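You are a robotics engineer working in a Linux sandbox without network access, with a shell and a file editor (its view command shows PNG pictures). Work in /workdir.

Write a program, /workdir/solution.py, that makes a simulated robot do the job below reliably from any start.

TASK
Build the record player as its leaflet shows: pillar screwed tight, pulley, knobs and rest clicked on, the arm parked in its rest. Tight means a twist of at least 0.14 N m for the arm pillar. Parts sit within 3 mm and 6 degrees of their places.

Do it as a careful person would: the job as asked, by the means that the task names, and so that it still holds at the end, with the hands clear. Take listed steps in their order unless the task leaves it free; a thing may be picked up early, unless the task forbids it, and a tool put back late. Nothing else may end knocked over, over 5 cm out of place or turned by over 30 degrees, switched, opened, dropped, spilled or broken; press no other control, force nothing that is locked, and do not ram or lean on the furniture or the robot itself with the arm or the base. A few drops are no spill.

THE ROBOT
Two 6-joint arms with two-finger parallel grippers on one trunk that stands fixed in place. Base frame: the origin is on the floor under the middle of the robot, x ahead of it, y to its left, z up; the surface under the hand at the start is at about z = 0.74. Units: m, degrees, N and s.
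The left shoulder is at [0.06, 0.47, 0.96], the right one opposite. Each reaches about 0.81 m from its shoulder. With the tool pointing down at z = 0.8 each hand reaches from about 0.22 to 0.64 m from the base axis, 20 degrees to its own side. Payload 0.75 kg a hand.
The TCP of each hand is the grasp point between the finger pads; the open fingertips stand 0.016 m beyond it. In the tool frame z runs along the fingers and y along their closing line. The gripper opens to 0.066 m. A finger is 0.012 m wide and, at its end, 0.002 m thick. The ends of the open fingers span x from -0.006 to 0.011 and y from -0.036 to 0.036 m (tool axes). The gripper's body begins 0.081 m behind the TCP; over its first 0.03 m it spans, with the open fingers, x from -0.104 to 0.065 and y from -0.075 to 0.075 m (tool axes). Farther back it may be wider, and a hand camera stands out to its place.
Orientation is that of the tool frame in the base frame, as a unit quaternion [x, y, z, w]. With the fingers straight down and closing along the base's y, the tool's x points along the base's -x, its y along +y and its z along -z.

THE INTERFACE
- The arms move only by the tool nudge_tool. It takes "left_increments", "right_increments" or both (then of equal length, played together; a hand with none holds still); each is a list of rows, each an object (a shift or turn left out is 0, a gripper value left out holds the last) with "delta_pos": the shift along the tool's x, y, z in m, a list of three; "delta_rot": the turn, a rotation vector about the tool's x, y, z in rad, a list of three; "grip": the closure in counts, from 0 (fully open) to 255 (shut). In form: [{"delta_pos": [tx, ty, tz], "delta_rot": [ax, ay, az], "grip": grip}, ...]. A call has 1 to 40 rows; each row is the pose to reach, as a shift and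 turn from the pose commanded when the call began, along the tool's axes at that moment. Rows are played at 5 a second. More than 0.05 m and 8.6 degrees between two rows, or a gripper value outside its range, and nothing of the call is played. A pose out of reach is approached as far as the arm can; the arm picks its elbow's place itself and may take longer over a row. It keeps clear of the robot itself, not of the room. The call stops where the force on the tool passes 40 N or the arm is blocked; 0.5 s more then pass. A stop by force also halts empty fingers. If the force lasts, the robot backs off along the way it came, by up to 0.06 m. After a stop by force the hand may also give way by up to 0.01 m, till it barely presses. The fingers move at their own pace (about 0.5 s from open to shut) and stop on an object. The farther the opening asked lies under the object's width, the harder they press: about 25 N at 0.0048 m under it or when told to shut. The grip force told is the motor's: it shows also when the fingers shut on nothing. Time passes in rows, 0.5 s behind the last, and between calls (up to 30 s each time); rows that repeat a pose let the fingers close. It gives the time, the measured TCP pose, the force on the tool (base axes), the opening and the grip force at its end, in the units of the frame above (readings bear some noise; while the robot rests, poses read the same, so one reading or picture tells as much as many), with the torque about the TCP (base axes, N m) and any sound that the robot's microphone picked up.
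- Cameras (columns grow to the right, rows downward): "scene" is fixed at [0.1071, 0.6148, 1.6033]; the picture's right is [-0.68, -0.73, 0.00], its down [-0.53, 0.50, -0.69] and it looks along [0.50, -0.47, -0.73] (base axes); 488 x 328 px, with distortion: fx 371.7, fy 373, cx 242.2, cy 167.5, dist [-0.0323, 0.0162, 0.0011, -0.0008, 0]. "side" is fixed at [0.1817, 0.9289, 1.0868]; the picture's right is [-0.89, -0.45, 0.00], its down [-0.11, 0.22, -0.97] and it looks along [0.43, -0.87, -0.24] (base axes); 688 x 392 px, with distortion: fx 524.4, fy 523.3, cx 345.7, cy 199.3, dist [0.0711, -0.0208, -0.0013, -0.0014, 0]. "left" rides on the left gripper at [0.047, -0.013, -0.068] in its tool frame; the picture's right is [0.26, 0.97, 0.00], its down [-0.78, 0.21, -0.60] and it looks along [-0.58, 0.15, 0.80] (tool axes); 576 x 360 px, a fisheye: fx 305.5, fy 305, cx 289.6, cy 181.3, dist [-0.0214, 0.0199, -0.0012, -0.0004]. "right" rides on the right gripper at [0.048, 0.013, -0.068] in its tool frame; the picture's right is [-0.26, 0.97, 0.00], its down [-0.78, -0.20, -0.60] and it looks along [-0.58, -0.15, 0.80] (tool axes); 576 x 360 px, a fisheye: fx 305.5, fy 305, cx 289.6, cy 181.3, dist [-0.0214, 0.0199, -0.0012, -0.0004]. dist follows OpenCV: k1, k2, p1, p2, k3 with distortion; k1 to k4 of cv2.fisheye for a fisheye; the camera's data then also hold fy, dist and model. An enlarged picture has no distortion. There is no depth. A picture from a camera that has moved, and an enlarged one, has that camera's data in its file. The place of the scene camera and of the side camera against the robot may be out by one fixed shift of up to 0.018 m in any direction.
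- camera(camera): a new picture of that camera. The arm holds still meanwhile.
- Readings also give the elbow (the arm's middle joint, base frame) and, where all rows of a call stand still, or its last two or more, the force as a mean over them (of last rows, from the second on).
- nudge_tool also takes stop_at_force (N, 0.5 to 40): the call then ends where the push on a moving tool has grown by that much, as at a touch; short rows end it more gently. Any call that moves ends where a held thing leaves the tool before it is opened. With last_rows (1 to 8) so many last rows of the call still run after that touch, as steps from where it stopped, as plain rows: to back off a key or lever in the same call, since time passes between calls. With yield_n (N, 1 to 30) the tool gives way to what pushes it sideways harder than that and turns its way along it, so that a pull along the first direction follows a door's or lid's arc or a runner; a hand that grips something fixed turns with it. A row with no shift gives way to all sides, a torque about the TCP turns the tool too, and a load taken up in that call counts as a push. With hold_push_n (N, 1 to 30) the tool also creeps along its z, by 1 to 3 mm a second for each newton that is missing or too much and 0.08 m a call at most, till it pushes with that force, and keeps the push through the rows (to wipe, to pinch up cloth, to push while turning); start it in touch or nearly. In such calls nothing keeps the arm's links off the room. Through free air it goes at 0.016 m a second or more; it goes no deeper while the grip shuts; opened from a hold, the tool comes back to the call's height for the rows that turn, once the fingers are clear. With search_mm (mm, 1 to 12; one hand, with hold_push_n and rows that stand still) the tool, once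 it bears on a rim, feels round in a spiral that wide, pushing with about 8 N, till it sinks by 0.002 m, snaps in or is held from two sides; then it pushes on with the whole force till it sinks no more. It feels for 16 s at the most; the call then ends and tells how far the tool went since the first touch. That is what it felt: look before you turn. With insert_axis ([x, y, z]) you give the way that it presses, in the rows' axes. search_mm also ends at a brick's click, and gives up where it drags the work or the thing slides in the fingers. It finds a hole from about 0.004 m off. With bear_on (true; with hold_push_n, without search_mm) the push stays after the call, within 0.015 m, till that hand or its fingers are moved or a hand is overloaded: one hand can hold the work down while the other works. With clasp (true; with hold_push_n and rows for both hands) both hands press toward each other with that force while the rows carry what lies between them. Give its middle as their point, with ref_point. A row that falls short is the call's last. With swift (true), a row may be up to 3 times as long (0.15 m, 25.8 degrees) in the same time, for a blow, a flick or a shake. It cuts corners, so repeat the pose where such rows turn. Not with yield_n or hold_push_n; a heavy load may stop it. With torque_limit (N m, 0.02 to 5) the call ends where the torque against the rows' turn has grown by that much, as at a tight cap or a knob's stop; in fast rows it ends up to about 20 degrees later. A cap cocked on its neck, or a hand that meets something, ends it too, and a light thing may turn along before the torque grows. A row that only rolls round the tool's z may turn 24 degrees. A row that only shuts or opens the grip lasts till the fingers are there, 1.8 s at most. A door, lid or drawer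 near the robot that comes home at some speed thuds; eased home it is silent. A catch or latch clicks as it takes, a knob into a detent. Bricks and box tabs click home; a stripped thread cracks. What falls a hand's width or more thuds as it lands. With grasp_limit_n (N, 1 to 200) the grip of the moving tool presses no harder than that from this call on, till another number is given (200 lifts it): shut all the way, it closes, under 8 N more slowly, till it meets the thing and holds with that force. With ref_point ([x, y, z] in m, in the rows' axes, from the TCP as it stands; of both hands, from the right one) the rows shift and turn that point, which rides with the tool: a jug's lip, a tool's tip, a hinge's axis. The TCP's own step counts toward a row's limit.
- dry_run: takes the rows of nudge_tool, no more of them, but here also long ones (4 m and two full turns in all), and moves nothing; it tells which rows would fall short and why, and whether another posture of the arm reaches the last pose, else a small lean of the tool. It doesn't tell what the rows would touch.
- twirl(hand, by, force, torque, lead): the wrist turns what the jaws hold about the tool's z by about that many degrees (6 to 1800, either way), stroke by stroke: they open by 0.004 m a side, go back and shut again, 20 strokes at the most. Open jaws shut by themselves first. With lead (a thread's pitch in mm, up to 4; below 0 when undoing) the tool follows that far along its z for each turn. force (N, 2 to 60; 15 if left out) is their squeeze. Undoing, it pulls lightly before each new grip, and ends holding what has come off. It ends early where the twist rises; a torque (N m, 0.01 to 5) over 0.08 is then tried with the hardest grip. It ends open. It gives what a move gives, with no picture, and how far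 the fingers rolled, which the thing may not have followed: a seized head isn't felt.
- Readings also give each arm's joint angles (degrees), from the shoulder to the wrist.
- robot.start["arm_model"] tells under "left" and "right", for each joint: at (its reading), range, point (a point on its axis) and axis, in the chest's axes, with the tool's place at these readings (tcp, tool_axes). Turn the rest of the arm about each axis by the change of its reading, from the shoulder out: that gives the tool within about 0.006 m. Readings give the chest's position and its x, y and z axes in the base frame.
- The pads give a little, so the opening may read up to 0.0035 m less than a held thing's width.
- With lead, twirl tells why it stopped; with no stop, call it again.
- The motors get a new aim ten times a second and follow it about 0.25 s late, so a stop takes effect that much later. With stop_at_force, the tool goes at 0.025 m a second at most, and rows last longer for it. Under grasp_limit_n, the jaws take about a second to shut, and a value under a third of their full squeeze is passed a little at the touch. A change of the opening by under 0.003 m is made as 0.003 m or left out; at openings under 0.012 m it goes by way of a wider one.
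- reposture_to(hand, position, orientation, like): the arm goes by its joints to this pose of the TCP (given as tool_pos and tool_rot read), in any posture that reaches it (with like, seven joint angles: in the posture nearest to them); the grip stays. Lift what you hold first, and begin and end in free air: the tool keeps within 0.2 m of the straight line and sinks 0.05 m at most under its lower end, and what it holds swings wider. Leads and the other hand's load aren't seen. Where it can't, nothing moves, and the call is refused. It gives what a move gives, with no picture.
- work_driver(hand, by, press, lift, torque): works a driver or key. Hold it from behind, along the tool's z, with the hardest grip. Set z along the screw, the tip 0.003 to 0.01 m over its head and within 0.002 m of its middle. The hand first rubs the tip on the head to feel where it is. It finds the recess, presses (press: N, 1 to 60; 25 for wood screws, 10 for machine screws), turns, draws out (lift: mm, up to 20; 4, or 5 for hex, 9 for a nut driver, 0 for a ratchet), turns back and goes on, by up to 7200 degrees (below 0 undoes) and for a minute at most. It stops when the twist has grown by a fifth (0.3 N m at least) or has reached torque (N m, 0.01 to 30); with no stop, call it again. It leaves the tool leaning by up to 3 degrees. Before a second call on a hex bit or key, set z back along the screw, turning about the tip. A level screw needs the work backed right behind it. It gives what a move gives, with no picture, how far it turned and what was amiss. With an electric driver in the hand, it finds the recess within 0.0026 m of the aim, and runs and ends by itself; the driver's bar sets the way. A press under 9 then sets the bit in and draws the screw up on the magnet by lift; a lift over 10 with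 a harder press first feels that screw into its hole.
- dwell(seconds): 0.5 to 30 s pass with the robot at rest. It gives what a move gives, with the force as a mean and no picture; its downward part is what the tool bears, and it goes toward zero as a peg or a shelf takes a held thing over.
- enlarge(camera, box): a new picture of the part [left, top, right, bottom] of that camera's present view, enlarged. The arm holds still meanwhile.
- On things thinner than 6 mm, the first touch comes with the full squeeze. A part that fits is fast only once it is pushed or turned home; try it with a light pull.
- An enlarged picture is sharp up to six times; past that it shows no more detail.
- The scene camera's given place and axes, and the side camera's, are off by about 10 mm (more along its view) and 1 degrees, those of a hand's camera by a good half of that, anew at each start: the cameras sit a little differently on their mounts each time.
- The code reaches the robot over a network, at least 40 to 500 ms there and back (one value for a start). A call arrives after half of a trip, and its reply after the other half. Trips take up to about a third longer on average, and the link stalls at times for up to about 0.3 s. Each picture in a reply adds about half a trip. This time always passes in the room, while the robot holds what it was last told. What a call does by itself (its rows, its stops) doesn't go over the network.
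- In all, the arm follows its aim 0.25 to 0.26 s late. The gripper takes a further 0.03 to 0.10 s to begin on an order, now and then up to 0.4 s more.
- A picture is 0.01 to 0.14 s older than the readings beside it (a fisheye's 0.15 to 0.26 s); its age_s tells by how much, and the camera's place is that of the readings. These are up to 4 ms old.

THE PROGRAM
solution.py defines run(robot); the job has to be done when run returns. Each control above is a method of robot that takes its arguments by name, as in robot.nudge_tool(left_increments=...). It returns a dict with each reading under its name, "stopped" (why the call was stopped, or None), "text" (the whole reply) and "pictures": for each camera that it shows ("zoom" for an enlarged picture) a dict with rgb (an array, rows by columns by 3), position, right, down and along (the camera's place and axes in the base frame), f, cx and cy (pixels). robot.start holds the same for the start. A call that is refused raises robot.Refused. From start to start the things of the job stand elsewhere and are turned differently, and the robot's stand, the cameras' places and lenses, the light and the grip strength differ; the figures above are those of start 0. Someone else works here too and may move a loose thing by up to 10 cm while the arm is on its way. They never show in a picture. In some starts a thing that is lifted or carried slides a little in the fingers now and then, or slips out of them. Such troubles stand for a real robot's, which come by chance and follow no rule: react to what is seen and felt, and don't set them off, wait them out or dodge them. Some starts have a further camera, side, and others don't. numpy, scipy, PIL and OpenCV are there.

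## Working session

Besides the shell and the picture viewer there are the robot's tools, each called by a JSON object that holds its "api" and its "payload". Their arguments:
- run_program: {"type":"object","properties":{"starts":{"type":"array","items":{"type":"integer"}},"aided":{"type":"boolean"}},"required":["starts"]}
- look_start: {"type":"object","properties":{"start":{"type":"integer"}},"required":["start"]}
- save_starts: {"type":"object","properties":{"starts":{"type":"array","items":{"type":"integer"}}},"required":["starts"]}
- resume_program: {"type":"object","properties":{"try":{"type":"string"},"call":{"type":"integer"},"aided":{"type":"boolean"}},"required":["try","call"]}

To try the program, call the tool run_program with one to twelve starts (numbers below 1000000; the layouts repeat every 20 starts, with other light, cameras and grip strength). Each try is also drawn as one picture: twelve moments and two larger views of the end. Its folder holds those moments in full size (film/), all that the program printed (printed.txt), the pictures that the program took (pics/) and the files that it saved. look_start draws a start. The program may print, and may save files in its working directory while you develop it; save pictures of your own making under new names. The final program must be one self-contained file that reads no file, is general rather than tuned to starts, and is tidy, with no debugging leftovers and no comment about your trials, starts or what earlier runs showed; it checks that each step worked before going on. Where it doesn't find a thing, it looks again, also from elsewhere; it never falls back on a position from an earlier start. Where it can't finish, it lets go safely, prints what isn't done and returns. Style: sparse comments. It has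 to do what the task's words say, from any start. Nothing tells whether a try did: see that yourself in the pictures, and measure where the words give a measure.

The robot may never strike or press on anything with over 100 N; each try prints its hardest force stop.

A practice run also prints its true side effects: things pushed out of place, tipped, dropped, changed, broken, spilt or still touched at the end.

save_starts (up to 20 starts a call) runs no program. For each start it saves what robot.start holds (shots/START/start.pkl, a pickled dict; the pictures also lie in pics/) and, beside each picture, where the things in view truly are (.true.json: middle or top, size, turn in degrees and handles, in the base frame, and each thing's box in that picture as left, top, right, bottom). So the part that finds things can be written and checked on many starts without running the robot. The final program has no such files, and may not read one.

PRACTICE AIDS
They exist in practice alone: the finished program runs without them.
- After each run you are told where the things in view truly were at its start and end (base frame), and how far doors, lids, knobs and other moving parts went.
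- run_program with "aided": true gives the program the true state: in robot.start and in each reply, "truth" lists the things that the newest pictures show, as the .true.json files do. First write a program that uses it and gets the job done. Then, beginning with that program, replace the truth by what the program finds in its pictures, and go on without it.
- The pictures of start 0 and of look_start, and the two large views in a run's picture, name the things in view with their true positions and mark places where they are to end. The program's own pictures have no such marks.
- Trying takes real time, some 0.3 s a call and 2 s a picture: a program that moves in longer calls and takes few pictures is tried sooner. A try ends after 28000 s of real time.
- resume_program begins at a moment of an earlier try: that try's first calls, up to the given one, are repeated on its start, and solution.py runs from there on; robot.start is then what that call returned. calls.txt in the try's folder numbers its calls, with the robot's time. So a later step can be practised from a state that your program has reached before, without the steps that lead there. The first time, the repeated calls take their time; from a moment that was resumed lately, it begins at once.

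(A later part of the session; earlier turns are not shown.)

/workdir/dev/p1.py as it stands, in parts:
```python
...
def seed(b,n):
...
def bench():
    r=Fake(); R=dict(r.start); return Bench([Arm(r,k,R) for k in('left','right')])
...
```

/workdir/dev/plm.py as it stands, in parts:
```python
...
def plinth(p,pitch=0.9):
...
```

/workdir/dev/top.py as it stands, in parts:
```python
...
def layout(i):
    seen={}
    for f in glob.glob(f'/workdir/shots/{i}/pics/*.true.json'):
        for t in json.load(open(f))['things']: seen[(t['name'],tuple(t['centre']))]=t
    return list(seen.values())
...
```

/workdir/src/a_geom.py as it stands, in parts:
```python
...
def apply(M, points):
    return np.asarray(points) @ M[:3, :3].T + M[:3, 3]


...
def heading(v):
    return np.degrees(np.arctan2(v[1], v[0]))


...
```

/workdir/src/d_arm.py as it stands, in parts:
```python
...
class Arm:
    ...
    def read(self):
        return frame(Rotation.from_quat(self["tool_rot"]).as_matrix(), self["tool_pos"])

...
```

```bash
cd /workdir && cat src/h_bench.py src/i_eyes.py
```

```text
GAP = 4 * MM
PINCH = TIP - 4 * MM * EZ
SLOPS = [(about(PINCH, turn(EZ, a) @ turn(EX, b)), np.hypot(a, b)) for a in (0, -15, 15, -30, 30, -42, 42) for b in (0, -12, 12, -22, 22)]
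Move = collections.namedtuple("Move", "arm approach opening grasp width end final")


class Thing:
    """One part as it lies on the table or sits on the plinth."""

    def __init__(self, part, pose):
        self.part, self.pose = part, pose
        self.seat = None

    @property
    def middle(self):
        return apply(self.pose, self.part.middle)

    def put(self, pose):
        """Take a measured pose; a part that looks the same from both ends stays the way round it was."""
        reversed_ = self.part in REVERSIBLE and pose[:3, 2] @ (self.pose[:3, 2] + 0.5 * EZ) < 0
        self.pose = pose @ about(self.part.middle, UPSIDE_DOWN) if reversed_ else pose


class Bench:
    """What is known of the table, and how the arms can move a thing about on it."""

    def __init__(self, arms):
        self.arms, self.things = arms, []
        self.board = self.plinth = None

    def place_plinth(self, pose):
        self.plinth = pose
        for thing in self.things:
            if thing.seat is not None:
                thing.pose = pose @ thing.seat

    def fitted(self, part):
        return [thing for thing in self.things if thing.part is part and thing.seat is not None]

    def missing(self):
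        return [part for part in PARTS if sum(thing.part is part for thing in self.things) < len(part.seats)]

    def host(self, part):
        """The pose of what a part goes onto."""
        return self.plinth if part.host is None else self.fitted(part.host)[0].pose

    def built(self, without=None):
        shape = Shape().add(PLINTH, np.eye(4))
        for thing in self.things:
            if thing.seat is not None and thing is not without:
                shape.add(thing.part.shape, thing.seat)
        return shape

    def placed(self, without=None):
        fixed = [(STAND, np.eye(4)), (BOARD, self.board), (LEAFLET, self.board), (PLINTH, self.plinth)]
        return [(shape, pose) for shape, pose in fixed if pose is not None] + [(t.part.shape, t.pose) for t in self.things if t is not without]

    def relief(self, without=None):
        return Relief(self.placed(without))

    def grounded(self, thing, relief):
        """The thing's pose with the height set right, where it lies about on the ground as mapped."""
        gap = relief.clearance(thing.pose, thing.part.cloud)
        return shifted(thing.pose, -gap * EZ) if abs(gap) < 7 * MM and thing.seat is None else thing.pose

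    def efforts(self, part, poses, relief, slop=np.eye(4), spread=0.0):
        """For each pose of a part, arm and grasp: the least cost over the part's spins, and that spin."""
        tools = (poses[:, None] @ part.spins)[:, :, None] @ (part.grasps @ slop)
        downward = (tools[..., 2, 2] < -0.3) & (np.abs(tools[..., 2, 1]) < 0.87)
        costs = np.full((len(self.arms),) + downward.shape, np.inf)
        for arm, cost in zip(self.arms, costs):
            P = tools[downward]
            cost[downward] = arm.strain(P) + 2 * (1 + P[:, 2, 2]) + 0.1 * (arm.joints(P)[0][:, 5] / 90) ** 2
        for width in np.unique(part.widths):
            k = np.isfinite(costs).any(0) & (part.widths == width)
            costs[:, k] += relief.crowding(tools[k], width + 2 * GAP + spread)
        costs = costs.swapaxes(0, 1) + part.costs
        return costs.min(2), costs.argmin(2)

    def spots(self, part, relief):
        """Free, level places on the board or the table where the part could be put down."""
        points = (0.4, 0, 0) + grid(0.5, 0.015)
        points = points[(points[:, 0] > 0.24) & (points[:, 0] < 0.6)]
        points[:, 2] = relief.under(points)
        ring = points[:, None] + (part.radius + 0.012) * spins(12)[:, :3, 0]
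        level = np.abs(relief.under(ring) - points[:, 2:]).max(1) < 1.5 * MM
        points = points[level & (relief.under(points, part.radius + 0.022) < points[:, 2] + 1.5 * MM) & (points[:, 2] < self.board[2, 3] + 3 * MM)]
        wanted = ((0.3, 0), (0.42, 0.17), (0.42, -0.17), (0.36, 0.3), (0.36, -0.3), (0.5, 0.35), (0.5, -0.35))
        return np.unique([points[norm(points[:, :2] - w, axis=1).argmin()] for w in wanted], axis=0) if len(points) else []

    def stages(self, part, relief, lays):
        """Poses in which a part can wait for another grasp, and what it costs to use each."""
        found = []
        if part is TONE_ARM and self.fitted(PILLAR):
            for spun in spins(24):
                pose = self.plinth @ part.seats[0] @ spun
                if relief.clearance(pose, part.cloud[part.cloud[:, 1] < -0.02], 4 * MM) > 3 * MM:
                    found.append((pose, 1.5))
            lays = part.lays[:2]
        for spot, lay in itertools.product(self.spots(part, relief), lays):
            standing = abs(lay[2, 2]) > 0.99
            rolls = not standing and len(part.spins) > 2
            found += [(frame(spun[:3, :3], spot) @ lay, 1.5 + 2 * rolls) for spun in spins(24)[:24 // len(part.spins) if standing else 24]]
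        return np.array([pose for pose, _ in found]).reshape(-1, 4, 4), np.array([cost for _, cost in found])

    def starts(self, thing, relief):
        """For each arm and grasp: the least cost of taking the thing where it lies, the tool's pose on it and the opening for that.
        Fingers that come askew turn the thing as they shut."""
        part, pose = thing.part, self.grounded(thing, relief)
        slops, askew = (np.array(x) for x in zip(*SLOPS))
        costs, spun = (np.concatenate(x) for x in zip(*[self.efforts(part, pose[None], relief, slop, 0.4 * MM * a) for slop, a in SLOPS]))
        costs += (askew * (0.05 + part.radius))[:, None, None]
        k = costs.argmin(0)
        return costs.min(0), part.spins[np.take_along_axis(spun, k[None], 0)[0]] @ part.grasps @ slops[k], part.widths + 2 * GAP + 0.4 * MM * askew[k]

    def plan(self, thing, goal):
        """The next move that brings a thing nearer its goal, by way of other places and grasps where it has to."""
        part, relief = thing.part, self.relief(thing)
        start, approaches, openings = self.starts(thing, relief)
        poses, togo, tolls = goal[None], np.zeros(1), np.zeros(0)
        costs, spun = self.efforts(part, poses, relief)
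        lean = np.degrees(np.arccos(np.clip(-part.grasps[:, :3, 2] @ goal[2, :3], -1, 1)))
        costs += (lean / (15 if part is PILLAR else 35)) ** 2
        for lays, enough in ((part.lays[:1], 1.5), (part.lays[1:], 5)):
            if (start + costs + togo[:, None, None]).min() > enough and np.isfinite(start.min()):
                stages, fees = self.stages(part, relief, lays)
                poses, togo, tolls = np.concatenate([poses, stages]), np.r_[togo, fees + np.inf], np.r_[tolls, fees]
                costs, spun = (np.concatenate(x) for x in zip((costs, spun), self.efforts(part, stages, relief)))
                for _ in range(4):
                    togo[1:] = (costs[1:] + (costs + togo[:, None, None]).min(0)).min((1, 2), initial=np.inf) + tolls
        total = start + costs + togo[:, None, None]
        if not np.isfinite(total.min()):
            raise Trouble(f"no way to take the {part.name}")
        k, i, g = np.unravel_index(total.argmin(), total.shape)
        move = Move(self.arms[i], approaches[i, g], openings[i, g], part.grasps[g], part.widths[g], poses[k] @ part.spins[spun[k, i, g]], k == 0)
        L('plan',part.name,self.arms[i].side,'goal' if k==0 else 'stage %s z%.0f'%(poses[k][:3,3],angle(poses[k][:3,2],EZ)),'cost %.1f %.1f %.1f'%(start[i,g],costs[k,i,g],togo[k]),'w%.0f/%.0f'%(mm(part.widths[g]),mm(move.opening)),'tilt %.0f %.0f'%(angle((thing.pose@move.approach)[:3,2],-EZ),angle((move.end@move.grasp)[:3,2],-EZ))) #dbg
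        return move
class Eyes(Bench):
    """Moving the hands about, and finding things with their cameras."""

    def __init__(self, robot):
        readings = dict(robot.start)
        super().__init__([Arm(robot, side, readings) for side in ("left", "right")])
        self.robot, self.active = robot, None

    def nearest_arm(self, point):
        return min(self.arms, key=lambda arm: norm(arm.shoulder - point))

    def park(self, arm):
        self.go(arm, frame(turn(EZ, -20 * arm.sign) @ DOWN, (0.33, 0.42 * arm.sign, 1.0)))
        self.active = None

    def go(self, arm, pose, opening=None):
        """Travel to a pose over everything on the table, once the other arm is out of the way."""
        if self.active not in (None, arm):
            self.park(self.active)
        self.active = arm
        for _ in range(3):
            ensure(arm.play(route(arm, pose, arm.cloud(), self.relief(arm.load), 0.865 if arm.load is None else 0.805), opening))
            if max(np.divide(apart(arm.pose, pose), (0.02, 4))) < 1:
                return
            L('  resync',dpose(pose,arm.pose)) #dbg
            arm.command = arm.read()
        raise Trouble("the arm does not get where it is sent")

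    def overlook(self, arm, point, distance, yaw=0, tilt=15):
        """The tool pose nearest a wanted yaw and tilt from which a point shows at some distance, or None."""
        poses, tilts, yaws = viewpoints(arm, point, distance)
        cost = 3 * arm.strain(poses) + ((yaws - yaw) / 30) ** 2 + ((tilts - tilt) / 20) ** 2
        cost[self.relief(arm.load).clearance(poses, arm.cloud(), 0.03) < 0.04] = np.inf
        return poses[cost.argmin()] if np.isfinite(cost.min()) else None

    def wide_view(self, arm, pose):
        self.go(arm, pose, None if arm.load else FULL_OPENING)
        view = arm.view(WIDE)
        if arm.green is None:
            arm.green = board_green([view])
            arm.seat_error = fit_fingers(arm, [view])[0]
            arm.place(view)
        return view

    def find_plinth(self, arm, degrees=90):
        """Look for the plinth as a whole, where it was and then elsewhere; gives the picture that shows it."""
        shape = self.built()
        for shift, yaw in itertools.product(((0, 0), (0, 0.15), (0, -0.15), (-0.12, 0), (0.12, 0)), (0, 60 * arm.sign)):
            guess = shifted(self.plinth, (*shift, 0))
            pose = self.overlook(arm, guess[:3, 3], 0.33, yaw)
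            if pose is not None:
                view = self.wide_view(arm, pose)
                pose, met = fit_plinth(view, shape, guess, 0.15, degrees)
                L('find plinth met %.2f'%met,dpose(self.plinth,pose),show(view,[(shape,pose)],'find')) #dbg
                if met > 0.55:
                    self.place_plinth(pose)
                    return view
        raise Trouble("the plinth is not to be found")

    def orient(self):
        """Find the board and the plinth, and calibrate both arms on the plinth; gives the pictures taken."""
        for arm in self.arms:
            self.park(arm)
        scene = View(self.robot.camera(camera="scene")["pictures"]["scene"])
        scene.green = board_green([scene])
        self.board = spot(scene, BOARD_SLAB, frame(turn(EZ, -90), (0.55, 0, BOARD_TOP)), 0.25, 10)
        scene.block([(LEAFLET.solids[0], self.board, 0)])
        self.plinth = spot(scene, PLATE_SLAB, frame(None, (0.52, 0, PLATE)), 0.3, 90)
        sightings, seats, taken = [], {}, {}
        for arm in sorted(self.arms, key=lambda arm: norm(arm.shoulder - self.plinth[:3, 3])):
            views = taken[arm] = [self.find_plinth(arm)]
            seats[arm] = arm.seat_error
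            sightings.append((arm, views[0], inv(views[0].pose) @ self.plinth))
            for yaw, tilt, distance in ((-60, 30, 0.27), (-120, 10, 0.3), (60, 30, 0.27), (120, 10, 0.3), (0, 0, 0.26)):
                self.plinth = solve_offsets(sightings, self.plinth, seats)
                pose = self.overlook(arm, self.plinth[:3, 3], distance, yaw, tilt)
                if pose is not None:
                    views.append(self.wide_view(arm, pose))
                    pose, met = fit_plinth(views[-1], PLINTH, self.plinth, 0.06, 5)
                    L(arm.side,len(views),'met %.2f'%met,dpose(self.plinth,pose)) #dbg
                    if met > 0.58:
                        sightings.append((arm, views[-1], inv(views[-1].pose) @ pose))
            arm.green, seats[arm] = board_green(views), fit_fingers(arm, views)[0]
            self.plinth = solve_offsets(sightings, self.plinth, seats)
        views = [arm.place(view) for arm in taken for view in taken[arm]]
        self.board = fit_board(views, self.board, self.plinth)
        L('plinth',dpose(np.eye(4),self.plinth),'board',dpose(np.eye(4),self.board),[a.offsets.round(1) for a in self.arms]) #dbg
        return views

    def screen(self, view, without=None):
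        """Let the known things in a picture hide what lies behind them."""
        reach = np.arange(0.03, 0.7, 0.01)
        axis, spread = view.pose[:3, 3] + np.outer(reach, view.pose[:3, 2]), norm(view.centre / view.focal)
        known = {id(solid) + pose.sum() for solid, pose, _ in view.blockers}
        view.block([(solid, pose, -0.8 * MM) for shape, pose in self.placed(without)[1:] for solid in shape.solids if solid.paint != "green"
                    and id(solid) + pose.sum() not in known and (solid.gap(apply(inv(pose), axis)) < reach * spread + 0.005).any()])
        return view

    def survey(self, views=(), near=None):
        """Look over the table, from new places each time, until no part is missing."""
        relief, views = self.relief(), list(views)
        cells = (0.52, 0, 0) + grid(0.72, 0.02)
        cells[:, 2] = relief.under(cells)
        cells = cells[(np.abs(cells[:, 0] - 0.52) < 0.31) & (cells[:, 2] < PLATE + 0.01)] + 0.004 * EZ
        outside = norm(np.maximum(np.abs(apply(inv(self.board), cells)[:, :2]) - (0.45, 0.19), 0), axis=1)
        worth = np.exp(-(outside / 0.09) ** 2) if near is None else np.exp(-(norm(cells - near, axis=1) / 0.13) ** 2)
        options, seen = [], []
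        for x, y, yaw in itertools.product((0.3, 0.42, 0.54, 0.66), np.arange(-0.55, 0.6, 0.1), (-45, 0, 45)):
            arm = self.nearest_arm((x, y, 0))
            poses, tilts, _ = viewpoints(arm, np.array((x, y, BOARD_TOP)), 0.34, yaws=(yaw,))
            cost = arm.strain(poses) + ((tilts - 15) / 25) ** 2 + np.where(relief.clearance(poses, OPEN_HAND, 0.03) > 0.04, 0, np.inf)
            if np.isfinite(cost.min()):
                options.append((arm, poses[cost.argmin()]))
                seen.append(self.coverage(*options[-1], cells, relief))
        for view in views:
            worth *= 1 - 0.5 * self.coverage(view.arm, view.tool, cells, relief)
        worth += 0.004
        for count in (8, 5, 5) if near is None else (2, 3, 6, 6):
            batch = []
            for _ in range(count):
                k = (np.array(seen) @ worth).argmax()
                batch.append(options.pop(k))
                worth *= 1 - 0.7 * seen.pop(k)
            side = (self.active or self.arms[0]).sign
            views += [self.wide_view(*option) for option in sorted(batch, key=lambda o: (o[0].sign != side, o[1][1, 3] * -o[0].sign))]
            self.recognise(views)
            if not self.missing():
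                return

    @staticmethod
    def coverage(arm, tool, cells, relief):
        """How well each place on the ground shows from a tool pose."""
        eye, seen = (tool @ arm.mount)[:3, 3], arm.sees(apply(inv(tool), cells))
        seen[seen] = ~relief.hides(cells[seen], eye)
        return seen * np.clip((unit(eye - cells)[:, 2] - 0.45) / 0.35, 0, 1)

    def patches(self, view, paint, relief):
        """The patches of a paint that lie on the ground in a picture, as (how well it shows, place, picture)."""
        maps = view.paints()
        count, labels, stats, centres = cv2.connectedComponentsWithStats(cv2.morphologyEx(np.uint8(maps[paint] > 127), cv2.MORPH_OPEN, np.ones((3, 3))))
        ground, found = maps["green"] // 2 + maps["wood"] // 2 + maps["cream"] // 2, []
        for (x, y, w, h, pixels), centre in zip(stats[1:], centres[1:]):
            eye, ray = view.pose[:3, 3], view.ray(centre)
            place = relief.meets(eye, ray, 0.009)
            pixel, box = norm(place - eye) / view.focal[0], np.s_[max(0, y - 8):y + h + 8, max(0, x - 8):x + w + 8]
            area, around = pixels * pixel ** 2, 2 * ground[box].sum() / max(1, maps["open"][box].sum() - 255 * pixels)
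            if ray[2] < -0.5 and abs(place[0] - 0.52) < 0.33 and abs(place[1]) < 0.75 and place[2] < PLATE + 0.03 and around > 0.3:
                if 3e-3 < area < 0.03 if paint == "brown" else 4e-5 < area < 3e-3:
                    found.append((area / pixel * -ray[2], place, view))
        return found

    def recognise(self, views):
        """Add the missing parts that show in these pictures."""
        for paint in ("brown", "red", "brass", "black", "pale"):
            parts, fits = [part for part in self.missing() if part.paint == paint], []
            if not parts:
                continue
            relief, reach = self.relief(), max(0.016, 0.7 * max(part.radius for part in parts))
            patches = sorted((patch for view in views for patch in self.patches(self.screen(view), paint, relief)), key=lambda patch: -patch[0])
            for _ in range(len(parts) + 6):
                if patches:
                    place = patches[0][1]
                    best = list(dict.fromkeys(view for _, other, view in patches if norm((other - place)[:2]) < reach))[:2]
                    patches = [patch for patch in patches if norm((patch[1] - place)[:2]) >= reach]
                    fits += [(part, *identify(best, part, place, reach, 3), best) for part in parts]
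            L(paint,[(p.name[-4:],round(s,2),len(b)) for p,_,s,b in sorted(fits,key=lambda f:-f[2]) if s>0.4]) #dbg
            for part, pose, score, best in sorted(fits, key=lambda fit: -fit[2]):
                thing = Thing(part, frame(turn(EY, 45)))
                thing.put(pose)
                if score > 0.58 and part in self.missing() and all(norm(t.middle - thing.middle) > 0.012 for t in self.things):
                    self.things.append(thing)
                    L(' found',part.name,mm(thing.middle),'tilt %.0f'%angle(thing.pose[:3,2],EZ),'%.2f'%score,show(best[0],[(part.shape,pose)],part.name)) #dbg

    def standpoints(self, arm, thing):
        """Two poses that show a thing closely from well apart."""
        relief, point = self.relief(thing), thing.middle
        poses, _, yaw = viewpoints(arm, point, 0.125 + 1.3 * thing.part.radius)
        eyes = (poses @ arm.mount)[:, :3, 3]
        rays = unit(eyes - point)
        cost = arm.strain(poses) + 20 * (rays[:, 2] - 0.85) ** 2 + (yaw / 150) ** 2 + 3 * relief.hides(point, eyes)
        cost[relief.clearance(poses, OPEN_HAND, 0.02) < 0.022] = np.inf
        pairs = cost[:, None] + cost + 12 * np.maximum(0, rays @ rays.T - 0.72) + ((yaw[:, None] - yaw) / 200) ** 2
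        if not np.isfinite(pairs.min()):
            raise Trouble(f"the {thing.part.name} is out of reach")
        return sorted(poses[list(np.unravel_index(pairs.argmin(), pairs.shape))], key=lambda pose: apart(pose, arm.pose)[1])

    def locate(self, arm, thing, wide=None):
        """Measure a thing's pose from two sides; where it isn't, forget it."""
        part, views = thing.part, []
        for pose in self.standpoints(arm, thing):
            self.go(arm, pose, FULL_OPENING)
            views.append(self.screen(arm.zoom(thing.middle, part.radius + 0.02), thing))
            if wide is not None:
                wide.append(arm.view(WIDE))
        fits = [identify(views, part, np.r_[thing.middle[:2], lowest(thing.pose, part.cloud)], 0.02),
                likeness(views, part, track(views, part.shape, thing.pose, part.middle, 0.01, 8)[0])]
        pose, score = polish(views, part, *max(fits, key=lambda fit: fit[1]))
        L('locate',part.name,'%.2f'%score,dpose(thing.pose,pose),[show(v,[(part.shape,pose)],part.name) for v in views]) #dbg
        if score < 0.63:
            raise Lost(thing)
        thing.put(pose)
```

```bash
cd /workdir && cat src/j_hands.py src/k_fit.py dev/exp.py dev/lab.py dev/p1.py dev/ed.py lg.sh solution.py
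```

```text
class Hands(Eyes):
    """Taking things and putting them down."""

    def pick(self, thing, move):
        arm, part, relief = move.arm, thing.part, self.relief(thing)
        approach, wide = move.approach, min(FULL_OPENING, move.opening + 0.022)
        backs = self.grounded(thing, relief) @ approach @ np.array([frame(None, -d * EZ) for d in np.arange(0.032, 0.09, 0.01)])
        k = np.argmax(relief.clearance(backs, np.vstack([finger_cloud(wide), body_cloud(wide)]), 8 * MM) > 0.012)
        self.go(arm, thing.pose @ approach @ frame(None, -(0.032 + 0.01 * k) * EZ), wide)
        view = arm.zoom(thing.middle, part.radius + 0.008)
        pose, met = track([view], part.shape, thing.pose, part.middle, 0.006, 2)
        L('pregrasp met %.2f'%met,dpose(thing.pose,pose),show(view,[(part.shape,pose)],'pre')) #dbg
        if met < 0.5:
            raise Trouble(f"the {part.name} is no longer there")
        thing.pose = pose
        tool = pose @ approach
        roomy = np.isfinite(relief.crowding(self.grounded(thing, relief) @ approach, move.opening + 2 * GAP))
        arm.grip(min(FULL_OPENING, move.opening + (2.2 if roomy else 0.4) * GAP))
        arrived = arm.feed(tool, tool[:3, 2], slow=4 * MM, stride=2.5 * MM)
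        L('at grasp',arrived,dpose(tool,arm.pose)) #dbg
        if not arrived and arm.miss(tool) @ tool[:3, 2] > 3.5 * MM:
            raise Trouble(f"the fingers do not get round the {part.name}")
        arm.grip(0)
        width = arm.grip(0)
        if abs(width + MM - move.width) > 2.5 * MM:
            raise Trouble(f"the grasp missed the {part.name}")
        astray = arm.miss(tool) @ arm.pose[:3, :3] * (1, 0, 1)
        arm.load, arm.pinch, arm.held = thing, move.width, shifted(inv(move.grasp), astray)
        ensure(arm.bear(shifted(arm.pose, 0.03 * EZ), EZ, 0))
        self.gauge(arm)

    def gauge(self, arm):
        """Measure how the load sits in the fingers."""
        part = arm.load.part
        view = arm.zoom(apply(arm.pose @ arm.held, part.middle), part.radius + 0.008)
        best = (None, 0)
        for doubt, degrees in ((0.003, 0), (0.008, 0), (0.008, 12), (0.008, -12), (0.008, 25), (0.008, -25)):
            guess = view.tool @ about(PINCH, turn(EY, degrees)) @ arm.held
            pose, met = refine([view], part.shape, search(view, part.shape, guess, doubt), (14, 10, 8, 6, 4), (doubt / 3, 4), anchor=guess)
            best = max(best, (pose, met), key=lambda fit: fit[1])
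            if best[1] > 0.68:
                break
        L('held met %.2f'%best[1],dpose(view.tool@arm.held,best[0]),'mid',mm(apply(inv(view.tool)@best[0],part.middle)),'w',arm['width'],show(view,[(part.shape,best[0]),(finger_edges(arm.pinch),view.tool)],'held')) #dbg
        if best[1] < 0.45 or arm["width"] < arm.pinch - 4 * MM:
            raise Trouble(f"the {part.name} has slipped")
        arm.held = inv(view.tool) @ best[0]

    def lay(self, arm, end):
        """Put the load down, by feel."""
        self.go(arm, shifted(end @ inv(arm.held), 0.022 * EZ))
        self.gauge(arm)
        arm.feed(shifted(end @ inv(arm.held), -8 * MM * EZ), -EZ, apply(arm.held, arm.load.part.middle), slow=0.013)
        self.release(arm)

    def release(self, arm):
        """Ease off, open and draw back."""
        arm.relax()
        thing, relief = arm.load, self.relief(arm.load)
        thing.pose = arm.pose @ arm.held
        roomy = np.isfinite(relief.crowding(shifted(arm.pose, 3 * MM * EZ), arm.pinch + 4 * GAP))
        arm.grip(min(FULL_OPENING, arm.pinch + (4.2 if roomy else 2.4) * GAP))
        arm.load = None
        self.withdraw(arm)

    @staticmethod
    def withdraw(arm):
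        back = -arm.pose[:3, 2]
        arm.bear(shifted(arm.pose, 0.035 * back), back, 0)
class Fitter(Hands):
    """Putting parts onto the plinth."""

    def peeks(self, arm, tool, target):
        """Two poses near a tool pose from which the camera sees a target past the load."""
        relief = self.relief(arm.load)
        shifts = np.array([(x, y, z) for x, y in grid(0.15, 0.025)[:, :2] for z in (0.012, 0.03, 0.05)])
        poses = np.array([shifted(tool, shift) for shift in shifts])
        cloud = np.vstack([finger_cloud(arm.pinch), body_cloud(arm.pinch), apply(arm.held, arm.load.part.cloud)])
        cost = arm.strain(poses) + norm(shifts, axis=1) / 0.03 + np.where(relief.clearance(poses, cloud, 0.012) > 0.014, 0, np.inf)
        points = apply(inv(poses[0]), target[None]) - ((shifts - shifts[0]) @ tool[:3, :3])[:, None]
        seen = arm.lens.inside(arm.lens.pixel(apply(inv(arm.mount), points)), 25)
        for solid, place in [(s, np.eye(4)) for s in finger_solids(arm.pinch)] + [(s, arm.held) for s in arm.load.part.shape.solids]:
            seen &= ~solid.hides(apply(inv(place), arm.mount[:3, 3]), apply(inv(place), points).reshape(-1, 3), 1.5 * MM).reshape(seen.shape)
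        rays = unit((poses @ arm.mount)[:, :3, 3] - target.mean(0))
        lines = target.mean(0) + rays[:, None] * np.arange(0.016, 0.1, 0.004)[:, None]
        cost += 12 * (1 - seen.mean(1)) + 6 * ((lines[..., 2] - relief.under(lines)).min(1) < 0)
        pairs = cost[:, None] + cost + np.maximum(0, 22 - np.degrees(np.arccos(np.clip(rays @ rays.T, -1, 1)))) / 3
        if not np.isfinite(pairs.min()):
            raise Trouble("the place cannot be seen")
        return sorted(poses[list(np.unravel_index(pairs.argmin(), pairs.shape))], key=lambda pose: -apart(pose, tool)[0])

    def aim(self, arm, seat):
        """Measure the host from near where the hand will work, and the load once more; gives the host's pose."""
        part = arm.load.part
        host = self.host(part)
        mouth = seat[:3, 3] - part.way * part.depth
        target = apply(host, mouth + 5 * MM * np.vstack([np.eye(3), -np.eye(3)]))
        close, wide = [], []
        for pose in self.peeks(arm, host @ frame(seat[:3, :3], mouth) @ inv(arm.held), target):
            self.go(arm, pose)
            close.append(arm.zoom(target.mean(0), 0.032))
            wide.append(arm.view(WIDE))
            for view in (close[-1], wide[-1]):
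                view.blockers += [(solid, view.tool @ arm.held, 1.5 * MM) for solid in part.shape.solids]
        self.gauge(arm)
        self.refit_plinth(wide)
        host = self.host(part)
        shape = self.built() if part.host is None else part.host.shape
        near = shape.around(mouth, 0.03)
        pose, met = track(close, near, host, mouth, 0.005, 0.15 if part.host is None else 1)
        L('aim met %.2f'%met,mm(apply(pose,mouth)-apply(host,mouth)),dpose(host,pose),[show(v,[(near,pose)],'aim') for v in close]) #dbg
        if met < 0.4:
            raise Trouble(f"the place for the {part.name} does not show")
        return pose

    def refit_plinth(self, views, without=None):
        shape = self.built(without)
        pose = refine(views, shape, self.plinth, (8, 6, 4, 3, 2), (0.002, 0.5))[0]
        met = np.mean([refine([view], shape, pose, (3, 2), (0.3 * MM, 0.1))[1] for view in views])
        L('plinth met %.2f'%met,dpose(self.plinth,pose),[show(v,[(shape,pose)],'plinth') for v in views[:1]]) #dbg
        if met > 0.45:
            self.place_plinth(pose)
        return met > 0.45

    def enter(self, arm, home, way, depth, lead_in=3 * MM):
        """Bring the load's mouth over its pin and feel it on."""
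        mouth, across = arm.held[:3, 3], swing(EZ, way * np.sign(way[2] + 1e-9))
        self.go(arm, shifted(home, -way * (depth + 0.016) + 0.004 * EZ))
        for x, y in ((0, 0), (1, 0), (-0.5, 0.87), (-0.5, -0.87)):
            line = shifted(home, across @ (x, y, 0) * 1.3 * MM)
            arm.feed(shifted(line, -way * (depth - lead_in - MM)), way, mouth, slow=lead_in + 6 * MM)
            self.where(arm,home,way,'  fed') #dbg
            for force in (2, 4):
                left = arm.miss(line, mouth) @ way
                if left > depth - lead_in:
                    ensure(arm.bear(shifted(line, -way * (left - MM)), way, force, mouth, stir=1.2 * MM))
                    self.where(arm,home,way,'  stirred') #dbg
            miss = arm.miss(home, mouth)
            if miss @ way < depth - lead_in and norm(np.cross(miss, way)) < 3 * MM:
                return
            ensure(arm.bear(shifted(line, -way * (depth + 0.01)), -way, 0, mouth))
        raise Trouble(f"the {arm.load.part.name} does not go onto its place")

    def push_home(self, arm, home, way):
        """Push harder and harder till the load clicks or is home."""
        part, mouth = arm.load.part, arm.held[:3, 3]
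        arm.heard = ""
        for force in (3, 6, 9, 13, 17, 21, 25):
            for _ in range(12):
                left = arm.miss(home, mouth) @ way
                ensure(arm.bear(shifted(arm.pose, way * np.clip(left, 0, 3 * MM)), way, force, mouth))
                self.where(arm,home,way,'  push %d'%force) #dbg
                if left - arm.miss(home, mouth) @ way < MM or "snap" in arm.heard:
                    break
            if "snap" in arm.heard or (force > 8 and not part.clicks and arm.miss(home, mouth) @ way < 1.5 * MM):
                return True
        return False

    def where(self,a,home,way,tag): #dbg
        m=a.miss(home,a.held[:3,3]); L(tag,'left',mm(m@way),'side',mm(m-way*(m@way)),'ang %.1f'%apart(home,a.pose)[1],'F',a['force'],'T',a['torque'],'w',a['width'],a.heard,self.robot.n) #dbg

    def strokes(self, arm, axis, tools):
        """For each tool pose on the pillar: how far it can be turned back, and forward, about an axis."""
        angles = np.arange(-330, 331, 10)
        turned = (axis @ np.array([frame(turn(EZ, -a)) for a in angles]) @ inv(axis)) @ tools[:, None]
        free = (arm.strain(turned) < 0.9) & np.isfinite(self.relief(arm.load).crowding(turned, arm.pinch + 3 * GAP))
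        roll = arm.joints(turned)[0][..., 5]
        free[:, 34:] &= np.abs(np.diff(roll[:, 33:])) < 40
        free[:, :33] &= np.abs(np.diff(roll[:, :34])) < 40
        return 10 * np.cumprod(free[:, 32::-1], 1).sum(1) * free[:, 33], 10 * np.cumprod(free[:, 34:], 1).sum(1)

    def twist(self, arm, axis, degrees, pace, limit):
        """Turn the held pillar on about its axis, following the thread; tell whether the twist rose to the limit."""
        start, mouth = arm.pose, arm.held[:3, 3]
        poses = [axis @ frame(turn(EZ, -a), -a / 360 * LEAD * EZ) @ inv(axis) @ start for a in np.arange(pace, degrees + 1e-6, pace)]
        commands = [arm.bearing(pose, 0 * EZ, -2 * axis[:3, 2], mouth) for pose in poses]
        stopped = arm.play(commands + commands[-1:], torque_limit=limit)
        L('  twist',degrees,stopped,'by',np.degrees(rotvec(arm.pose[:3,:3]@start[:3,:3].T))[2].round(1),'z',mm(apply(inv(axis)@arm.pose,mouth)),'T',arm['torque'],'F',arm['force'],'w',arm['width'],arm.heard,self.robot.n) #dbg
        return stopped

    def screw(self, arm, axis):
        part = arm.load.part
        for _ in range(40):
            forward = self.strokes(arm, axis, arm.pose[None])[1][0]
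            if forward and self.twist(arm, axis, forward, 8, 0.2):
                return
            height = apply(inv(axis) @ arm.pose, arm.held[:3, 3])[2]
            tools = (axis @ frame(None, max(height, 0) * EZ) @ part.spins[::2, None] @ part.grasps).reshape(-1, 4, 4)
            tools = tools[(tools[:, 2, 2] < -0.85) & np.isfinite(arm.strain(tools))]
            forward = self.strokes(arm, axis, tools)[1]
            tool = tools[(forward * (1 + 2 * (-1 - tools[:, 2, 2]))).argmax()]
            arm.relax()
            arm.grip(arm.pinch + 4 * GAP)
            arm.play([arm.as_read(shifted(M, 0.012 * axis[:3, 2])) for M in [arm.pose] + [arm.true(M) for M in arm.sweep(arm.read(), arm.as_read(tool))]])
            arm.feed(tool, -axis[:3, 2])
            arm.grip(0)
            arm.grip(0)
            arm.held = inv(arm.pose) @ axis @ frame(None, max(height, 0) * EZ)

    def inspect(self, arm, thing, seat):
        """Look at a part that should be in its seat; gives how far off it is, in m and degrees."""
        wide = []
        thing.seat = None
        if not self.locate(arm, thing, wide):
            return np.inf, np.inf
        self.refit_plinth(wide)
        found = inv(self.host(thing.part)) @ thing.pose
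        thing.seat = inv(self.plinth) @ thing.pose
        error = min((apart(found, seat @ spun) for spun in thing.part.spins), key=lambda e: e[1])
        error = error[0], (angle(found[:3, 2], seat[:3, 2]) if len(thing.part.spins) > 2 else error[1])
        L('SEAT',thing.part.name,mm(found[:3,3]),mm(found[:3,3]-seat[:3,3]),'%.1f deg'%error[1]) #dbg
        return error

    def fit(self, thing, seat):
        part = thing.part
        for _ in range(6):
            self.locate(self.nearest_arm(thing.middle), thing)
            move = self.plan(thing, self.host(part) @ seat)
            if move.arm is not self.active:
                self.locate(move.arm, thing)
                move = self.plan(thing, self.host(part) @ seat)
            self.pick(thing, move)
            if move.final:
                break
            if part is TONE_ARM and move.end[2, 3] > PLATE:
                self.mount(move.arm, inv(self.plinth) @ move.end)
            else:
                self.lay(move.arm, move.end)
            checkpoint(self,'staged') #dbg
        checkpoint(self,'picked') #dbg
        self.mount(move.arm, inv(self.host(part)) @ move.end)
        self.inspect(move.arm, thing, seat)
        checkpoint(self,'done') #dbg

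    def mount(self, arm, seat):
        part = arm.load.part
        host = self.aim(arm, seat)
        home, way = host @ seat @ inv(arm.held), host[:3, :3] @ part.way
        self.enter(arm, home, way, part.depth, 1.5 * MM if part is PILLAR else 3 * MM)
        checkpoint(self,'entered') #dbg
        if part is PILLAR:
            self.screw(arm, host @ seat)
            checkpoint(self,'tight') #dbg
        else:
            self.push_home(arm, home, way)
        self.release(arm)
exec(open('/workdir/dev/p1.py').read().split("if __name__")[0])
class Seeded(Fitter):
    def calibrate(s):
        seed(s,start_no()); s.fresh=set(map(id,s.things))
        for t in s.things: t.fresh=True
        for a in s.arms: s.active=None; s.park(a)
        plinths=[s.plinth]; S=[]; seats={}
        for a in s.arms:
            V=[]
            for k,(wy,wt,d) in enumerate([(0,20,0.33),(-60,30,0.27),(-120,10,0.3),(60,30,0.27),(120,10,0.3),(0,0,0.26)]):
                P,tilt,yaw=viewpoints(a,plinths[0][:3,3],d)
                cost=a.strain(P)*3+((yaw-wy)/30)**2+((tilt-wt)/20)**2+np.where(s.relief().clearance(P,OPEN_HAND,0.03)>0.04,0,np.inf)
                if not np.isfinite(cost.min()): continue
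                s.go(a,P[cost.argmin()],FULL_OPENING); v=a.view(WIDE); V.append(v)
                if k==0: a.seat_error,met=fit_fingers(a,V); seats[a]=a.seat_error; a.place(v)
                M,met=fit_plinth(v,plinths[0],0.06 if k<2 else 0.03); L(a.side,k,'met %.2f'%met)
                if met>0.58:
                    if not S: plinths=[M]
                    S.append((a,v,inv(v.pose)@M,0)); plinths=solve_offsets(S,plinths,seats)
            seats[a],met=fit_fingers(a,V); plinths=solve_offsets(S,plinths,seats)
        s.plinth=plinths[0]; s.board=shifted(s.board,(0,0,s.plinth[2,3]-PLATE)); L('plinth',dpose(np.eye(4),s.plinth))
    def guesses(s,t):
        M=t.pose; c=t.middle; p=t.part
        if not t.fresh: return [M]
        t.fresh=False
        if p is REST: Rs=[turn(EZ,h)@M[:3,:3]@turn(EZ,r) for h in range(0,360,20) for r in(0,90)]
        elif p is WEIGHT: Rs=[turn(EZ,h)@M[:3,:3] for h in(0,90)]
        elif p is TONE_ARM: Rs=[turn(EZ,h)@turn(EZ,heading(M[:3,0]+M[:3,2]*(abs(M[2,0])>0.7)))@R for h in(0,90,180,270) for R in ((ON_FLANK,ON_FLANK.T) if abs(M[2,2])<0.7 else (turn(EX,7),))]
        elif p is HEAD: Rs=[turn(EZ,h)@M[:3,:3] for h in(0,90,180,270)]
        elif M[2,2]<0.7: Rs=[turn(EZ,h)@M[:3,:3] for h in range(0,360,20)]
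        else: return [M]
        return [frame(R,c-R@p.middle) for R in Rs]
    def find(s,part): return [t for t in s.things if t.part is part and t.seat is None][0]
def resume(robot,run,n):
    spy=Spy(robot,n); j=load(f'/workdir/runs/{run}/ck_{n}.pkl',spy)
    R=j.arms[0].readings; old=[a.read() for a in j.arms]; R.update(spy.dwell(seconds=0.5))
    for o,a in zip(old,j.arms): L('resync',dpose(o,a.read())); a.command=a.read()@inv(o)@a.command
    return spy,j
def guarded(f):
    try: f()
    except Exception: L(traceback.format_exc()[-700:])
exec(open('/workdir/dev/dv.py').read())
import io,traceback
G=globals()
def truth(robot,r=None):
    o={}
    for t in (r or robot.start).get('truth',[]): o.setdefault(t['name'],[]).append(t)
    return o
def pack(v):
    d={k:x for k,x in v.__dict__.items() if k not in('_tones','blockers','rgb')}; d['jpg']=cv2.imencode('.png',v.rgb)[1]; return d
def unpack(d):
    v=View.__new__(View); v.__dict__.update(d); v.rgb=cv2.imdecode(d['jpg'],1); v._tones={}; v._paints=None
    v.blockers=[(s,v.tool,0.5*MM) for s in finger_solids(v.width)] if 'tool' in d else []; return v
def layout(i):
    seen={}
    for f in glob.glob(f'/workdir/shots/{i%20}/pics/*.true.json'):
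        for t in json.load(open(f))['things']: seen[(t['name'],tuple(t['centre']))]=t
    return list(seen.values())
def start_no():
    try: return int(os.getcwd().split('start')[-1].split('_')[0])
    except Exception: return None
LOG=[None]
def L(*a):
    if LOG[0] is None: LOG[0]=open('log.txt','a')
    print(*a,file=LOG[0],flush=True)
class Spy:
    def __init__(s,robot,n=0): s.robot,s.n,s.start,s.Refused,s.truth,s.t=robot,n,robot.start,robot.Refused,{},0
    def __getattr__(s,name):
        def f(**kw):
            try: r=getattr(s.robot,name)(**kw)
            except s.Refused as e: L('   REFUSED',name,e); raise
            s.n+=1; s.t=r.get('t',s.t); s.last=r
            s.truth.update(truth(None,r))
            opt={k:(len(v) if 'increments' in k else v) for k,v in kw.items()}
            open('texts.txt','a').write(f'--- {s.n} {name} {opt}\n{r.get("text")}\n')
            return r
        return f
def registry(robot):
    R={k:v for k,v in G.items() if isinstance(v,(type,Part,Shape)) and (not isinstance(v,type) or v.__module__==Part.__module__)}
    R.update({k+'.shape':v.shape for k,v in G.items() if isinstance(v,Part)}); R['robot']=robot; return R
def save(job,path):
    ids={id(v):k for k,v in registry(job.robot).items()}
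    class P(pickle.Pickler):
        def persistent_id(s,o): return ids.get(id(o))
    View.__getstate__=lambda v:{**v.__dict__,'_tones':{},'_paints':None}
    P(open(path,'wb'),2).dump(job)
def load(path,robot=None):
    R=registry(robot)
    class U(pickle.Unpickler):
        def persistent_load(s,k): return R[k]
    return U(open(path,'rb')).load()
def checkpoint(job,tag):
    save(job,f'ck_{job.robot.n}.pkl'); L(f'== CK {tag} call {job.robot.n} t {job.robot.t:.0f} cpu {time.process_time():.0f}')
PICS=[]
def show(view,items,text=''):
    k=len(glob.glob('v_*.jpg')); im=draw(view,items,1,f'{k} {text}'); cv2.imwrite('v_%03d.jpg'%k,im[:,:,::-1],[1,88]); return k
def mm(x): return np.round(np.asarray(x)*1000,1)
def dpose(A,B):
    x=offset(A,B); return f'{mm(x[:3])} {np.round(np.degrees(x[3:]),1)}'
exec(open('/workdir/dev/lab.py').read())
NAMES={'motor pulley':PULLEY,'idler wheel':IDLER,'control knob':KNOB,'turntable platter':PLATTER,'arm pillar':PILLAR,'arm rest':REST,'tone arm':TONE_ARM,'balance weight':WEIGHT,'pickup head':HEAD}
class Fake:
    def __init__(s): s.start=pickle.load(open('/workdir/shots/0/start.pkl','rb'))
def seed(b,n):
    b.things=[]; b.board=None
    for t in layout(n):
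        if t['name']=='player plinth': b.plinth=frame(turn(EZ,t['yaw']),(*t['centre'][:2],PLATE))
        if t['name']=='green work board': b.board=frame(turn(EZ,t['yaw']),(*t['centre'][:2],BOARD_TOP))
        if t['name'] in NAMES:
            p=NAMES[t['name']]; R=turn(EZ,t['yaw'])@turn(EY if p is TONE_ARM and t['tilt']>45 else EX,t['tilt'])
            b.things.append(Thing(p,frame(R,t['centre']-R@p.middle)))
    if b.board is None: b.board=frame(turn(EZ,-90),(*([t for t in b.things if t.part is WEIGHT][0].middle[:2]+(-0.03,0.35)),BOARD_TOP))
def bench():
    r=Fake(); R=dict(r.start); return Bench([Arm(r,k,R) for k in('left','right')])
if __name__=='__main__':
    b=bench(); print([(p.name,len(p.grasps)) for p in PARTS]); out=[]
    def L(*a): out.append(' '.join(map(str,a[2:])))
    for n in map(int,sys.argv[1:]):
        seed(b,n); print('---',n)
        for part,seat in STEPS:
            t=[t for t in b.things if t.part is part and t.seat is None][0]; out.clear(); t0=time.process_time()
            try:
                for i in range(5):
                    m=b.plan(t,b.host(part)@seat); t.pose=m.end
                    if m.final: break
            except Trouble as e: out.append(str(e))
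            t.pose=b.host(part)@seat; t.seat=inv(b.plinth)@t.pose; print(part.name,'%.0fs'%(time.process_time()-t0),' | '.join(out))
def sub(f,a,b):
    f='/workdir/src/'+f; s=open(f).read(); assert a in s,(f,a); open(f,'w').write(s.replace(a,b,1))
def cut(f,a,b,new):
    f='/workdir/src/'+f; s=open(f).read(); i=s.index(a); j=s.index(b,i+1) if b else len(s); open(f,'w').write(s[:i]+new+s[j:])
#!/bin/bash
# lg.sh run start [tail]
grep -vE "^     feed|^(left|right) [0-9] met|^  File|^    +[~^a-z]|Traceback|^  push|^ion" runs/$1_start$2/log.txt | sed -E 's/ +/ /g; s/\[ /[/g; s/ \]/]/g; s/stopped in row ([0-9]+) \([a-z]+ hand\): (.{22})[^;]*;[a-z ]* one/STOP r\1 \2/' | cut -c1-170 | tail -n ${3:-12}
exec(open('/workdir/dev/exp.py').read())
def run(robot):
    j=Fitter(Spy(robot))
    def f():
        V=j.orient(); L('t',j.robot.t,'cpu',time.process_time()); j.survey(V); checkpoint(j,'surveyed')
        b=bench(); seed(b,start_no()); D=j.plinth[:3,3]-b.plinth[:3,3]
        L('ERR plinth',dpose(b.plinth,j.plinth),'board',mm(j.board[:3,3]-b.board[:3,3]-D)[:2],'missing',[p.name for p in j.missing()],
          [(t.part.name[-4:],int(1000*min(norm(t.middle-o.middle-D) for o in b.things if o.part is t.part))) for t in j.things])
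    guarded(f)
```

```bash
cd /workdir && cat dev/top.py; head -30 dev/dv.py; python - <<'E'
exec(open('/workdir/dev/p1.py').read().split("if __name__")[0])
b=bench()
for n in range(20):
    seed(b,n); t=[t for t in layout(n) if t['name']=='player plinth'][0]
    F=np.array([(*p,0) for p in (MOTOR,IDLER_PIN,*KNOB_SHAFTS,BEARING,STUD,PEG,(80.3,-67),(80.3,90))])*MM
    r=np.min([norm((apply(b.plinth,F)-a.shoulder)[:,:2],axis=1) for a in b.arms],0)
    print(n,'board',b.board[:2,3].round(2),'%.0f'%heading(b.board[:3,0]),'plinth',b.plinth[:2,3].round(2),'yaw %.0f tilt %.1f'%(t['yaw'],t['tilt']),'rel',apply(inv(b.board),b.plinth[:3,3])[:2].round(3),(r*100).round().astype(int))
E
```

```text
exec(open('/workdir/dev/dv.py').read())
from collections import defaultdict
def layout(i):
    seen={}
    for f in glob.glob(f'/workdir/shots/{i}/pics/*.true.json'):
        for t in json.load(open(f))['things']: seen[(t['name'],tuple(t['centre']))]=t
    return list(seen.values())
if __name__=='__main__':
    ims=[]
    for i in range(20):
        im=np.full((250,520,3),255,np.uint8)
        px=lambda p:(int(260-p[1]*400),int(250-(p[0]-0.22)*400))
        for t in sorted(layout(i),key=lambda t:-t['size'][0]*t['size'][1]):
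            c=np.array(t['centre']); n=t['name']; R=turn(EZ,t['yaw'])[:2,:2]; s=np.array(t['size'][:2])/2
            col={'green work board':(150,220,150),'player plinth':(200,170,120),'turntable platter':(120,120,120),'idler wheel':(255,0,0),'control knob':(220,180,0),'motor pulley':(255,120,0),'arm pillar':(0,0,0),'arm rest':(0,0,200),'tone arm':(0,170,200),'balance weight':(160,0,160),'pickup head':(255,0,120)}.get(n,(200,200,255))
            if n in('turntable platter','idler wheel','control knob','motor pulley','arm pillar'): cv2.circle(im,px(c),int(s.max()*400),col,-1)
            else:
                cv2.fillPoly(im,[np.array([px(c[:2]+R@(s*k)) for k in((1,1),(1,-1),(-1,-1),(-1,1))])],col)
                if n=='player plinth':
                    cv2.line(im,px(c[:2]+R@(s*(1,-1))),px(c[:2]+R@(s*(-1,-1))),(0,0,0),2); cv2.circle(im,px(c[:2]+R@(0.0803,0.055)),3,(0,0,0),-1)
        cv2.putText(im,str(i),(3,18),0,0.6,(0,0,0),2); ims.append(im)
    sheet(ims,3)
import glob,pickle,json,time,sys,os
for f in sorted(glob.glob('/workdir/src/[a-y]_*.py')): exec(compile(open(f).read(),f,'exec'))
np.set_printoptions(precision=3,suppress=True,linewidth=170)
def shots(run):
    S=pickle.load(open(f'/workdir/runs/{run}/shots.pkl','rb'))
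    for s in S:
        s['v']=View(s['p']); h=s['h']; r=s['r']
        if h in('left','right'): s['tool']=frame(Rotation.from_quat(r[h+'_tool_rot']).as_matrix(),r[h+'_tool_pos'])
    return S
def loadview(png):
    p=json.load(open(png[:-4]+'.json')); p['rgb']=cv2.imread(png)[:,:,::-1].copy(); return View(p)
def draw(view,items,scale=1,text=None):
    im=cv2.resize(view.rgb,None,fx=scale,fy=scale,interpolation=cv2.INTER_CUBIC) if scale!=1 else view.rgb.copy()
    im=np.ascontiguousarray(im)
    for (shape,pose),col in zip(items,[(255,0,255),(0,255,255),(255,255,0),(0,0,255)]*9):
        k,P,uv,n=visible_edges(view,shape,pose)
        for u in (uv+0.5)*scale-0.5: cv2.circle(im,tuple(int(x) for x in np.round(u*8)),8,col,-1,cv2.LINE_AA,3)
    if text: cv2.putText(im,text,(4,16),0,0.5,(255,255,0),1,cv2.LINE_AA)
    return im
def sheet(ims,cols=3,scale=1,out='/workdir/pics/m.png'):
    if scale!=1: ims=[cv2.resize(i,None,fx=scale,fy=scale,interpolation=cv2.INTER_AREA) for i in ims]
    h=max(i.shape[0] for i in ims);w=max(i.shape[1] for i in ims);rows=(len(ims)+cols-1)//cols
    M=np.zeros((rows*h,cols*w,3),np.uint8)
    for k,i in enumerate(ims): M[k//cols*h:k//cols*h+i.shape[0],k%cols*w:k%cols*w+i.shape[1]]=i if i.ndim==3 else i[...,None]
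    cv2.imwrite(out,M[:,:,::-1])
def sfit(view,shape,pose,reaches=(40,28,20,14,9,6,4,3,2,2),sig=(0.02,0.1)):
    lam=np.diag([1/sig[0]**2]*3+[1/sig[1]**2]*3)
    for reach in reaches:
        part=[]
        for v in group(view):
0 board [0.58 0.04] -90 plinth [0.58 0.05] yaw -174 tilt 0.0 rel [-0.013 -0.009] [73 75 70 59 70 64 59 56 62]
1 board [ 0.57 -0.07] -89 plinth [ 0.5  -0.08] yaw 177 tilt 0.0 rel [ 0.012 -0.067] [63 61 72 62 61 49 55 59 47]
2 board [ 0.58 -0.06] -90 plinth [ 0.57 -0.08] yaw -178 tilt 0.0 rel [ 0.019 -0.014] [69 68 77 67 67 55 59 63 53]
3 board [ 0.57 -0.03] -90 plinth [ 0.54 -0.03] yaw -91 tilt 0.0 rel [-0.001 -0.029] [66 68 57 57 67 64 58 54 67]
4 board [ 0.58 -0.06] -90 plinth [ 0.57 -0.06] yaw -144 tilt 0.0 rel [ 0.005 -0.018] [72 72 69 63 69 57 57 58 57]
5 board [0.62 0.02] -90 plinth [0.54 0.03] yaw 20 tilt 0.0 rel [-0.013 -0.073] [60 58 57 69 63 65 71 74 62]
6 board [0.54 0.14] -90 plinth [0.41 0.15] yaw -4 tilt 1.0 rel [-0.009 -0.124] [41 39 46 55 44 51 55 58 50]
7 board [ 0.54 -0.01] -90 plinth [ 0.54 -0.01] yaw -164 tilt 0.0 rel [0.002 0.009] [72 71 68 60 70 57 61 59 56]
8 board [0.58 0.01] -90 plinth [ 0.45 -0.05] yaw -2 tilt 1.0 rel [ 0.063 -0.128] [55 57 45 54 55 66 61 58 64]
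9 board [0.55 0.07] -89 plinth [0.43 0.06] yaw -4 tilt 1.0 rel [ 0.003 -0.12 ] [49 47 53 60 52 58 63 64 56]
10 board [0.52 0.02] -91 plinth [0.48 0.02] yaw -91 tilt 0.0 rel [ 0.001 -0.035] [59 61 49 57 60 62 57 54 65]
11 board [0.54 0.09] -90 plinth [0.5  0.09] yaw -90 tilt 0.0 rel [ 0.    -0.035] [55 58 46 55 56 68 62 59 70]
12 board [ 0.54 -0.06] -96 plinth [ 0.67 -0.13] yaw -5 tilt 1.0 rel [0.053 0.135] [66 67 57 69 67 80 76 74 82]
13 board [ 0.58 -0.01] -90 plinth [ 0.57 -0.  ] yaw 175 tilt 0.0 rel [-0.007 -0.019] [72 71 74 62 71 59 62 59 57]
14 board [0.56 0.01] -92 plinth [ 0.54 -0.06] yaw -3 tilt 0.0 rel [ 0.064 -0.027] [60 62 50 60 61 73 68 65 71]
15 board [0.57 0.06] -89 plinth [0.62 0.08] yaw -92 tilt 0.0 rel [-0.016  0.055] [67 69 57 64 67 77 71 68 80]
16 board [0.52 0.07] -91 plinth [0.49 0.07] yaw -91 tilt 0.0 rel [-0.    -0.035] [56 58 46 55 56 67 61 59 69]
17 board [ 0.55 -0.05] -93 plinth [ 0.67 -0.14] yaw 1 tilt 1.0 rel [0.088 0.127] [64 66 57 69 66 79 76 74 81]
18 board [ 0.53 -0.01] -90 plinth [ 0.5  -0.06] yaw -91 tilt 0.0 rel [ 0.047 -0.026] [65 67 56 53 64 60 54 50 63]
19 board [ 0.54 -0.01] -90 plinth [ 0.45 -0.08] yaw -177 tilt 1.0 rel [ 0.068 -0.081] [60 58 68 59 58 46 52 55 44]
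```

```bash
cd /workdir && sed -i 's/sheet(ims,3)/sheet(ims,4,0.85)/' dev/top.py && python dev/top.py
```

```text
(no output)
```

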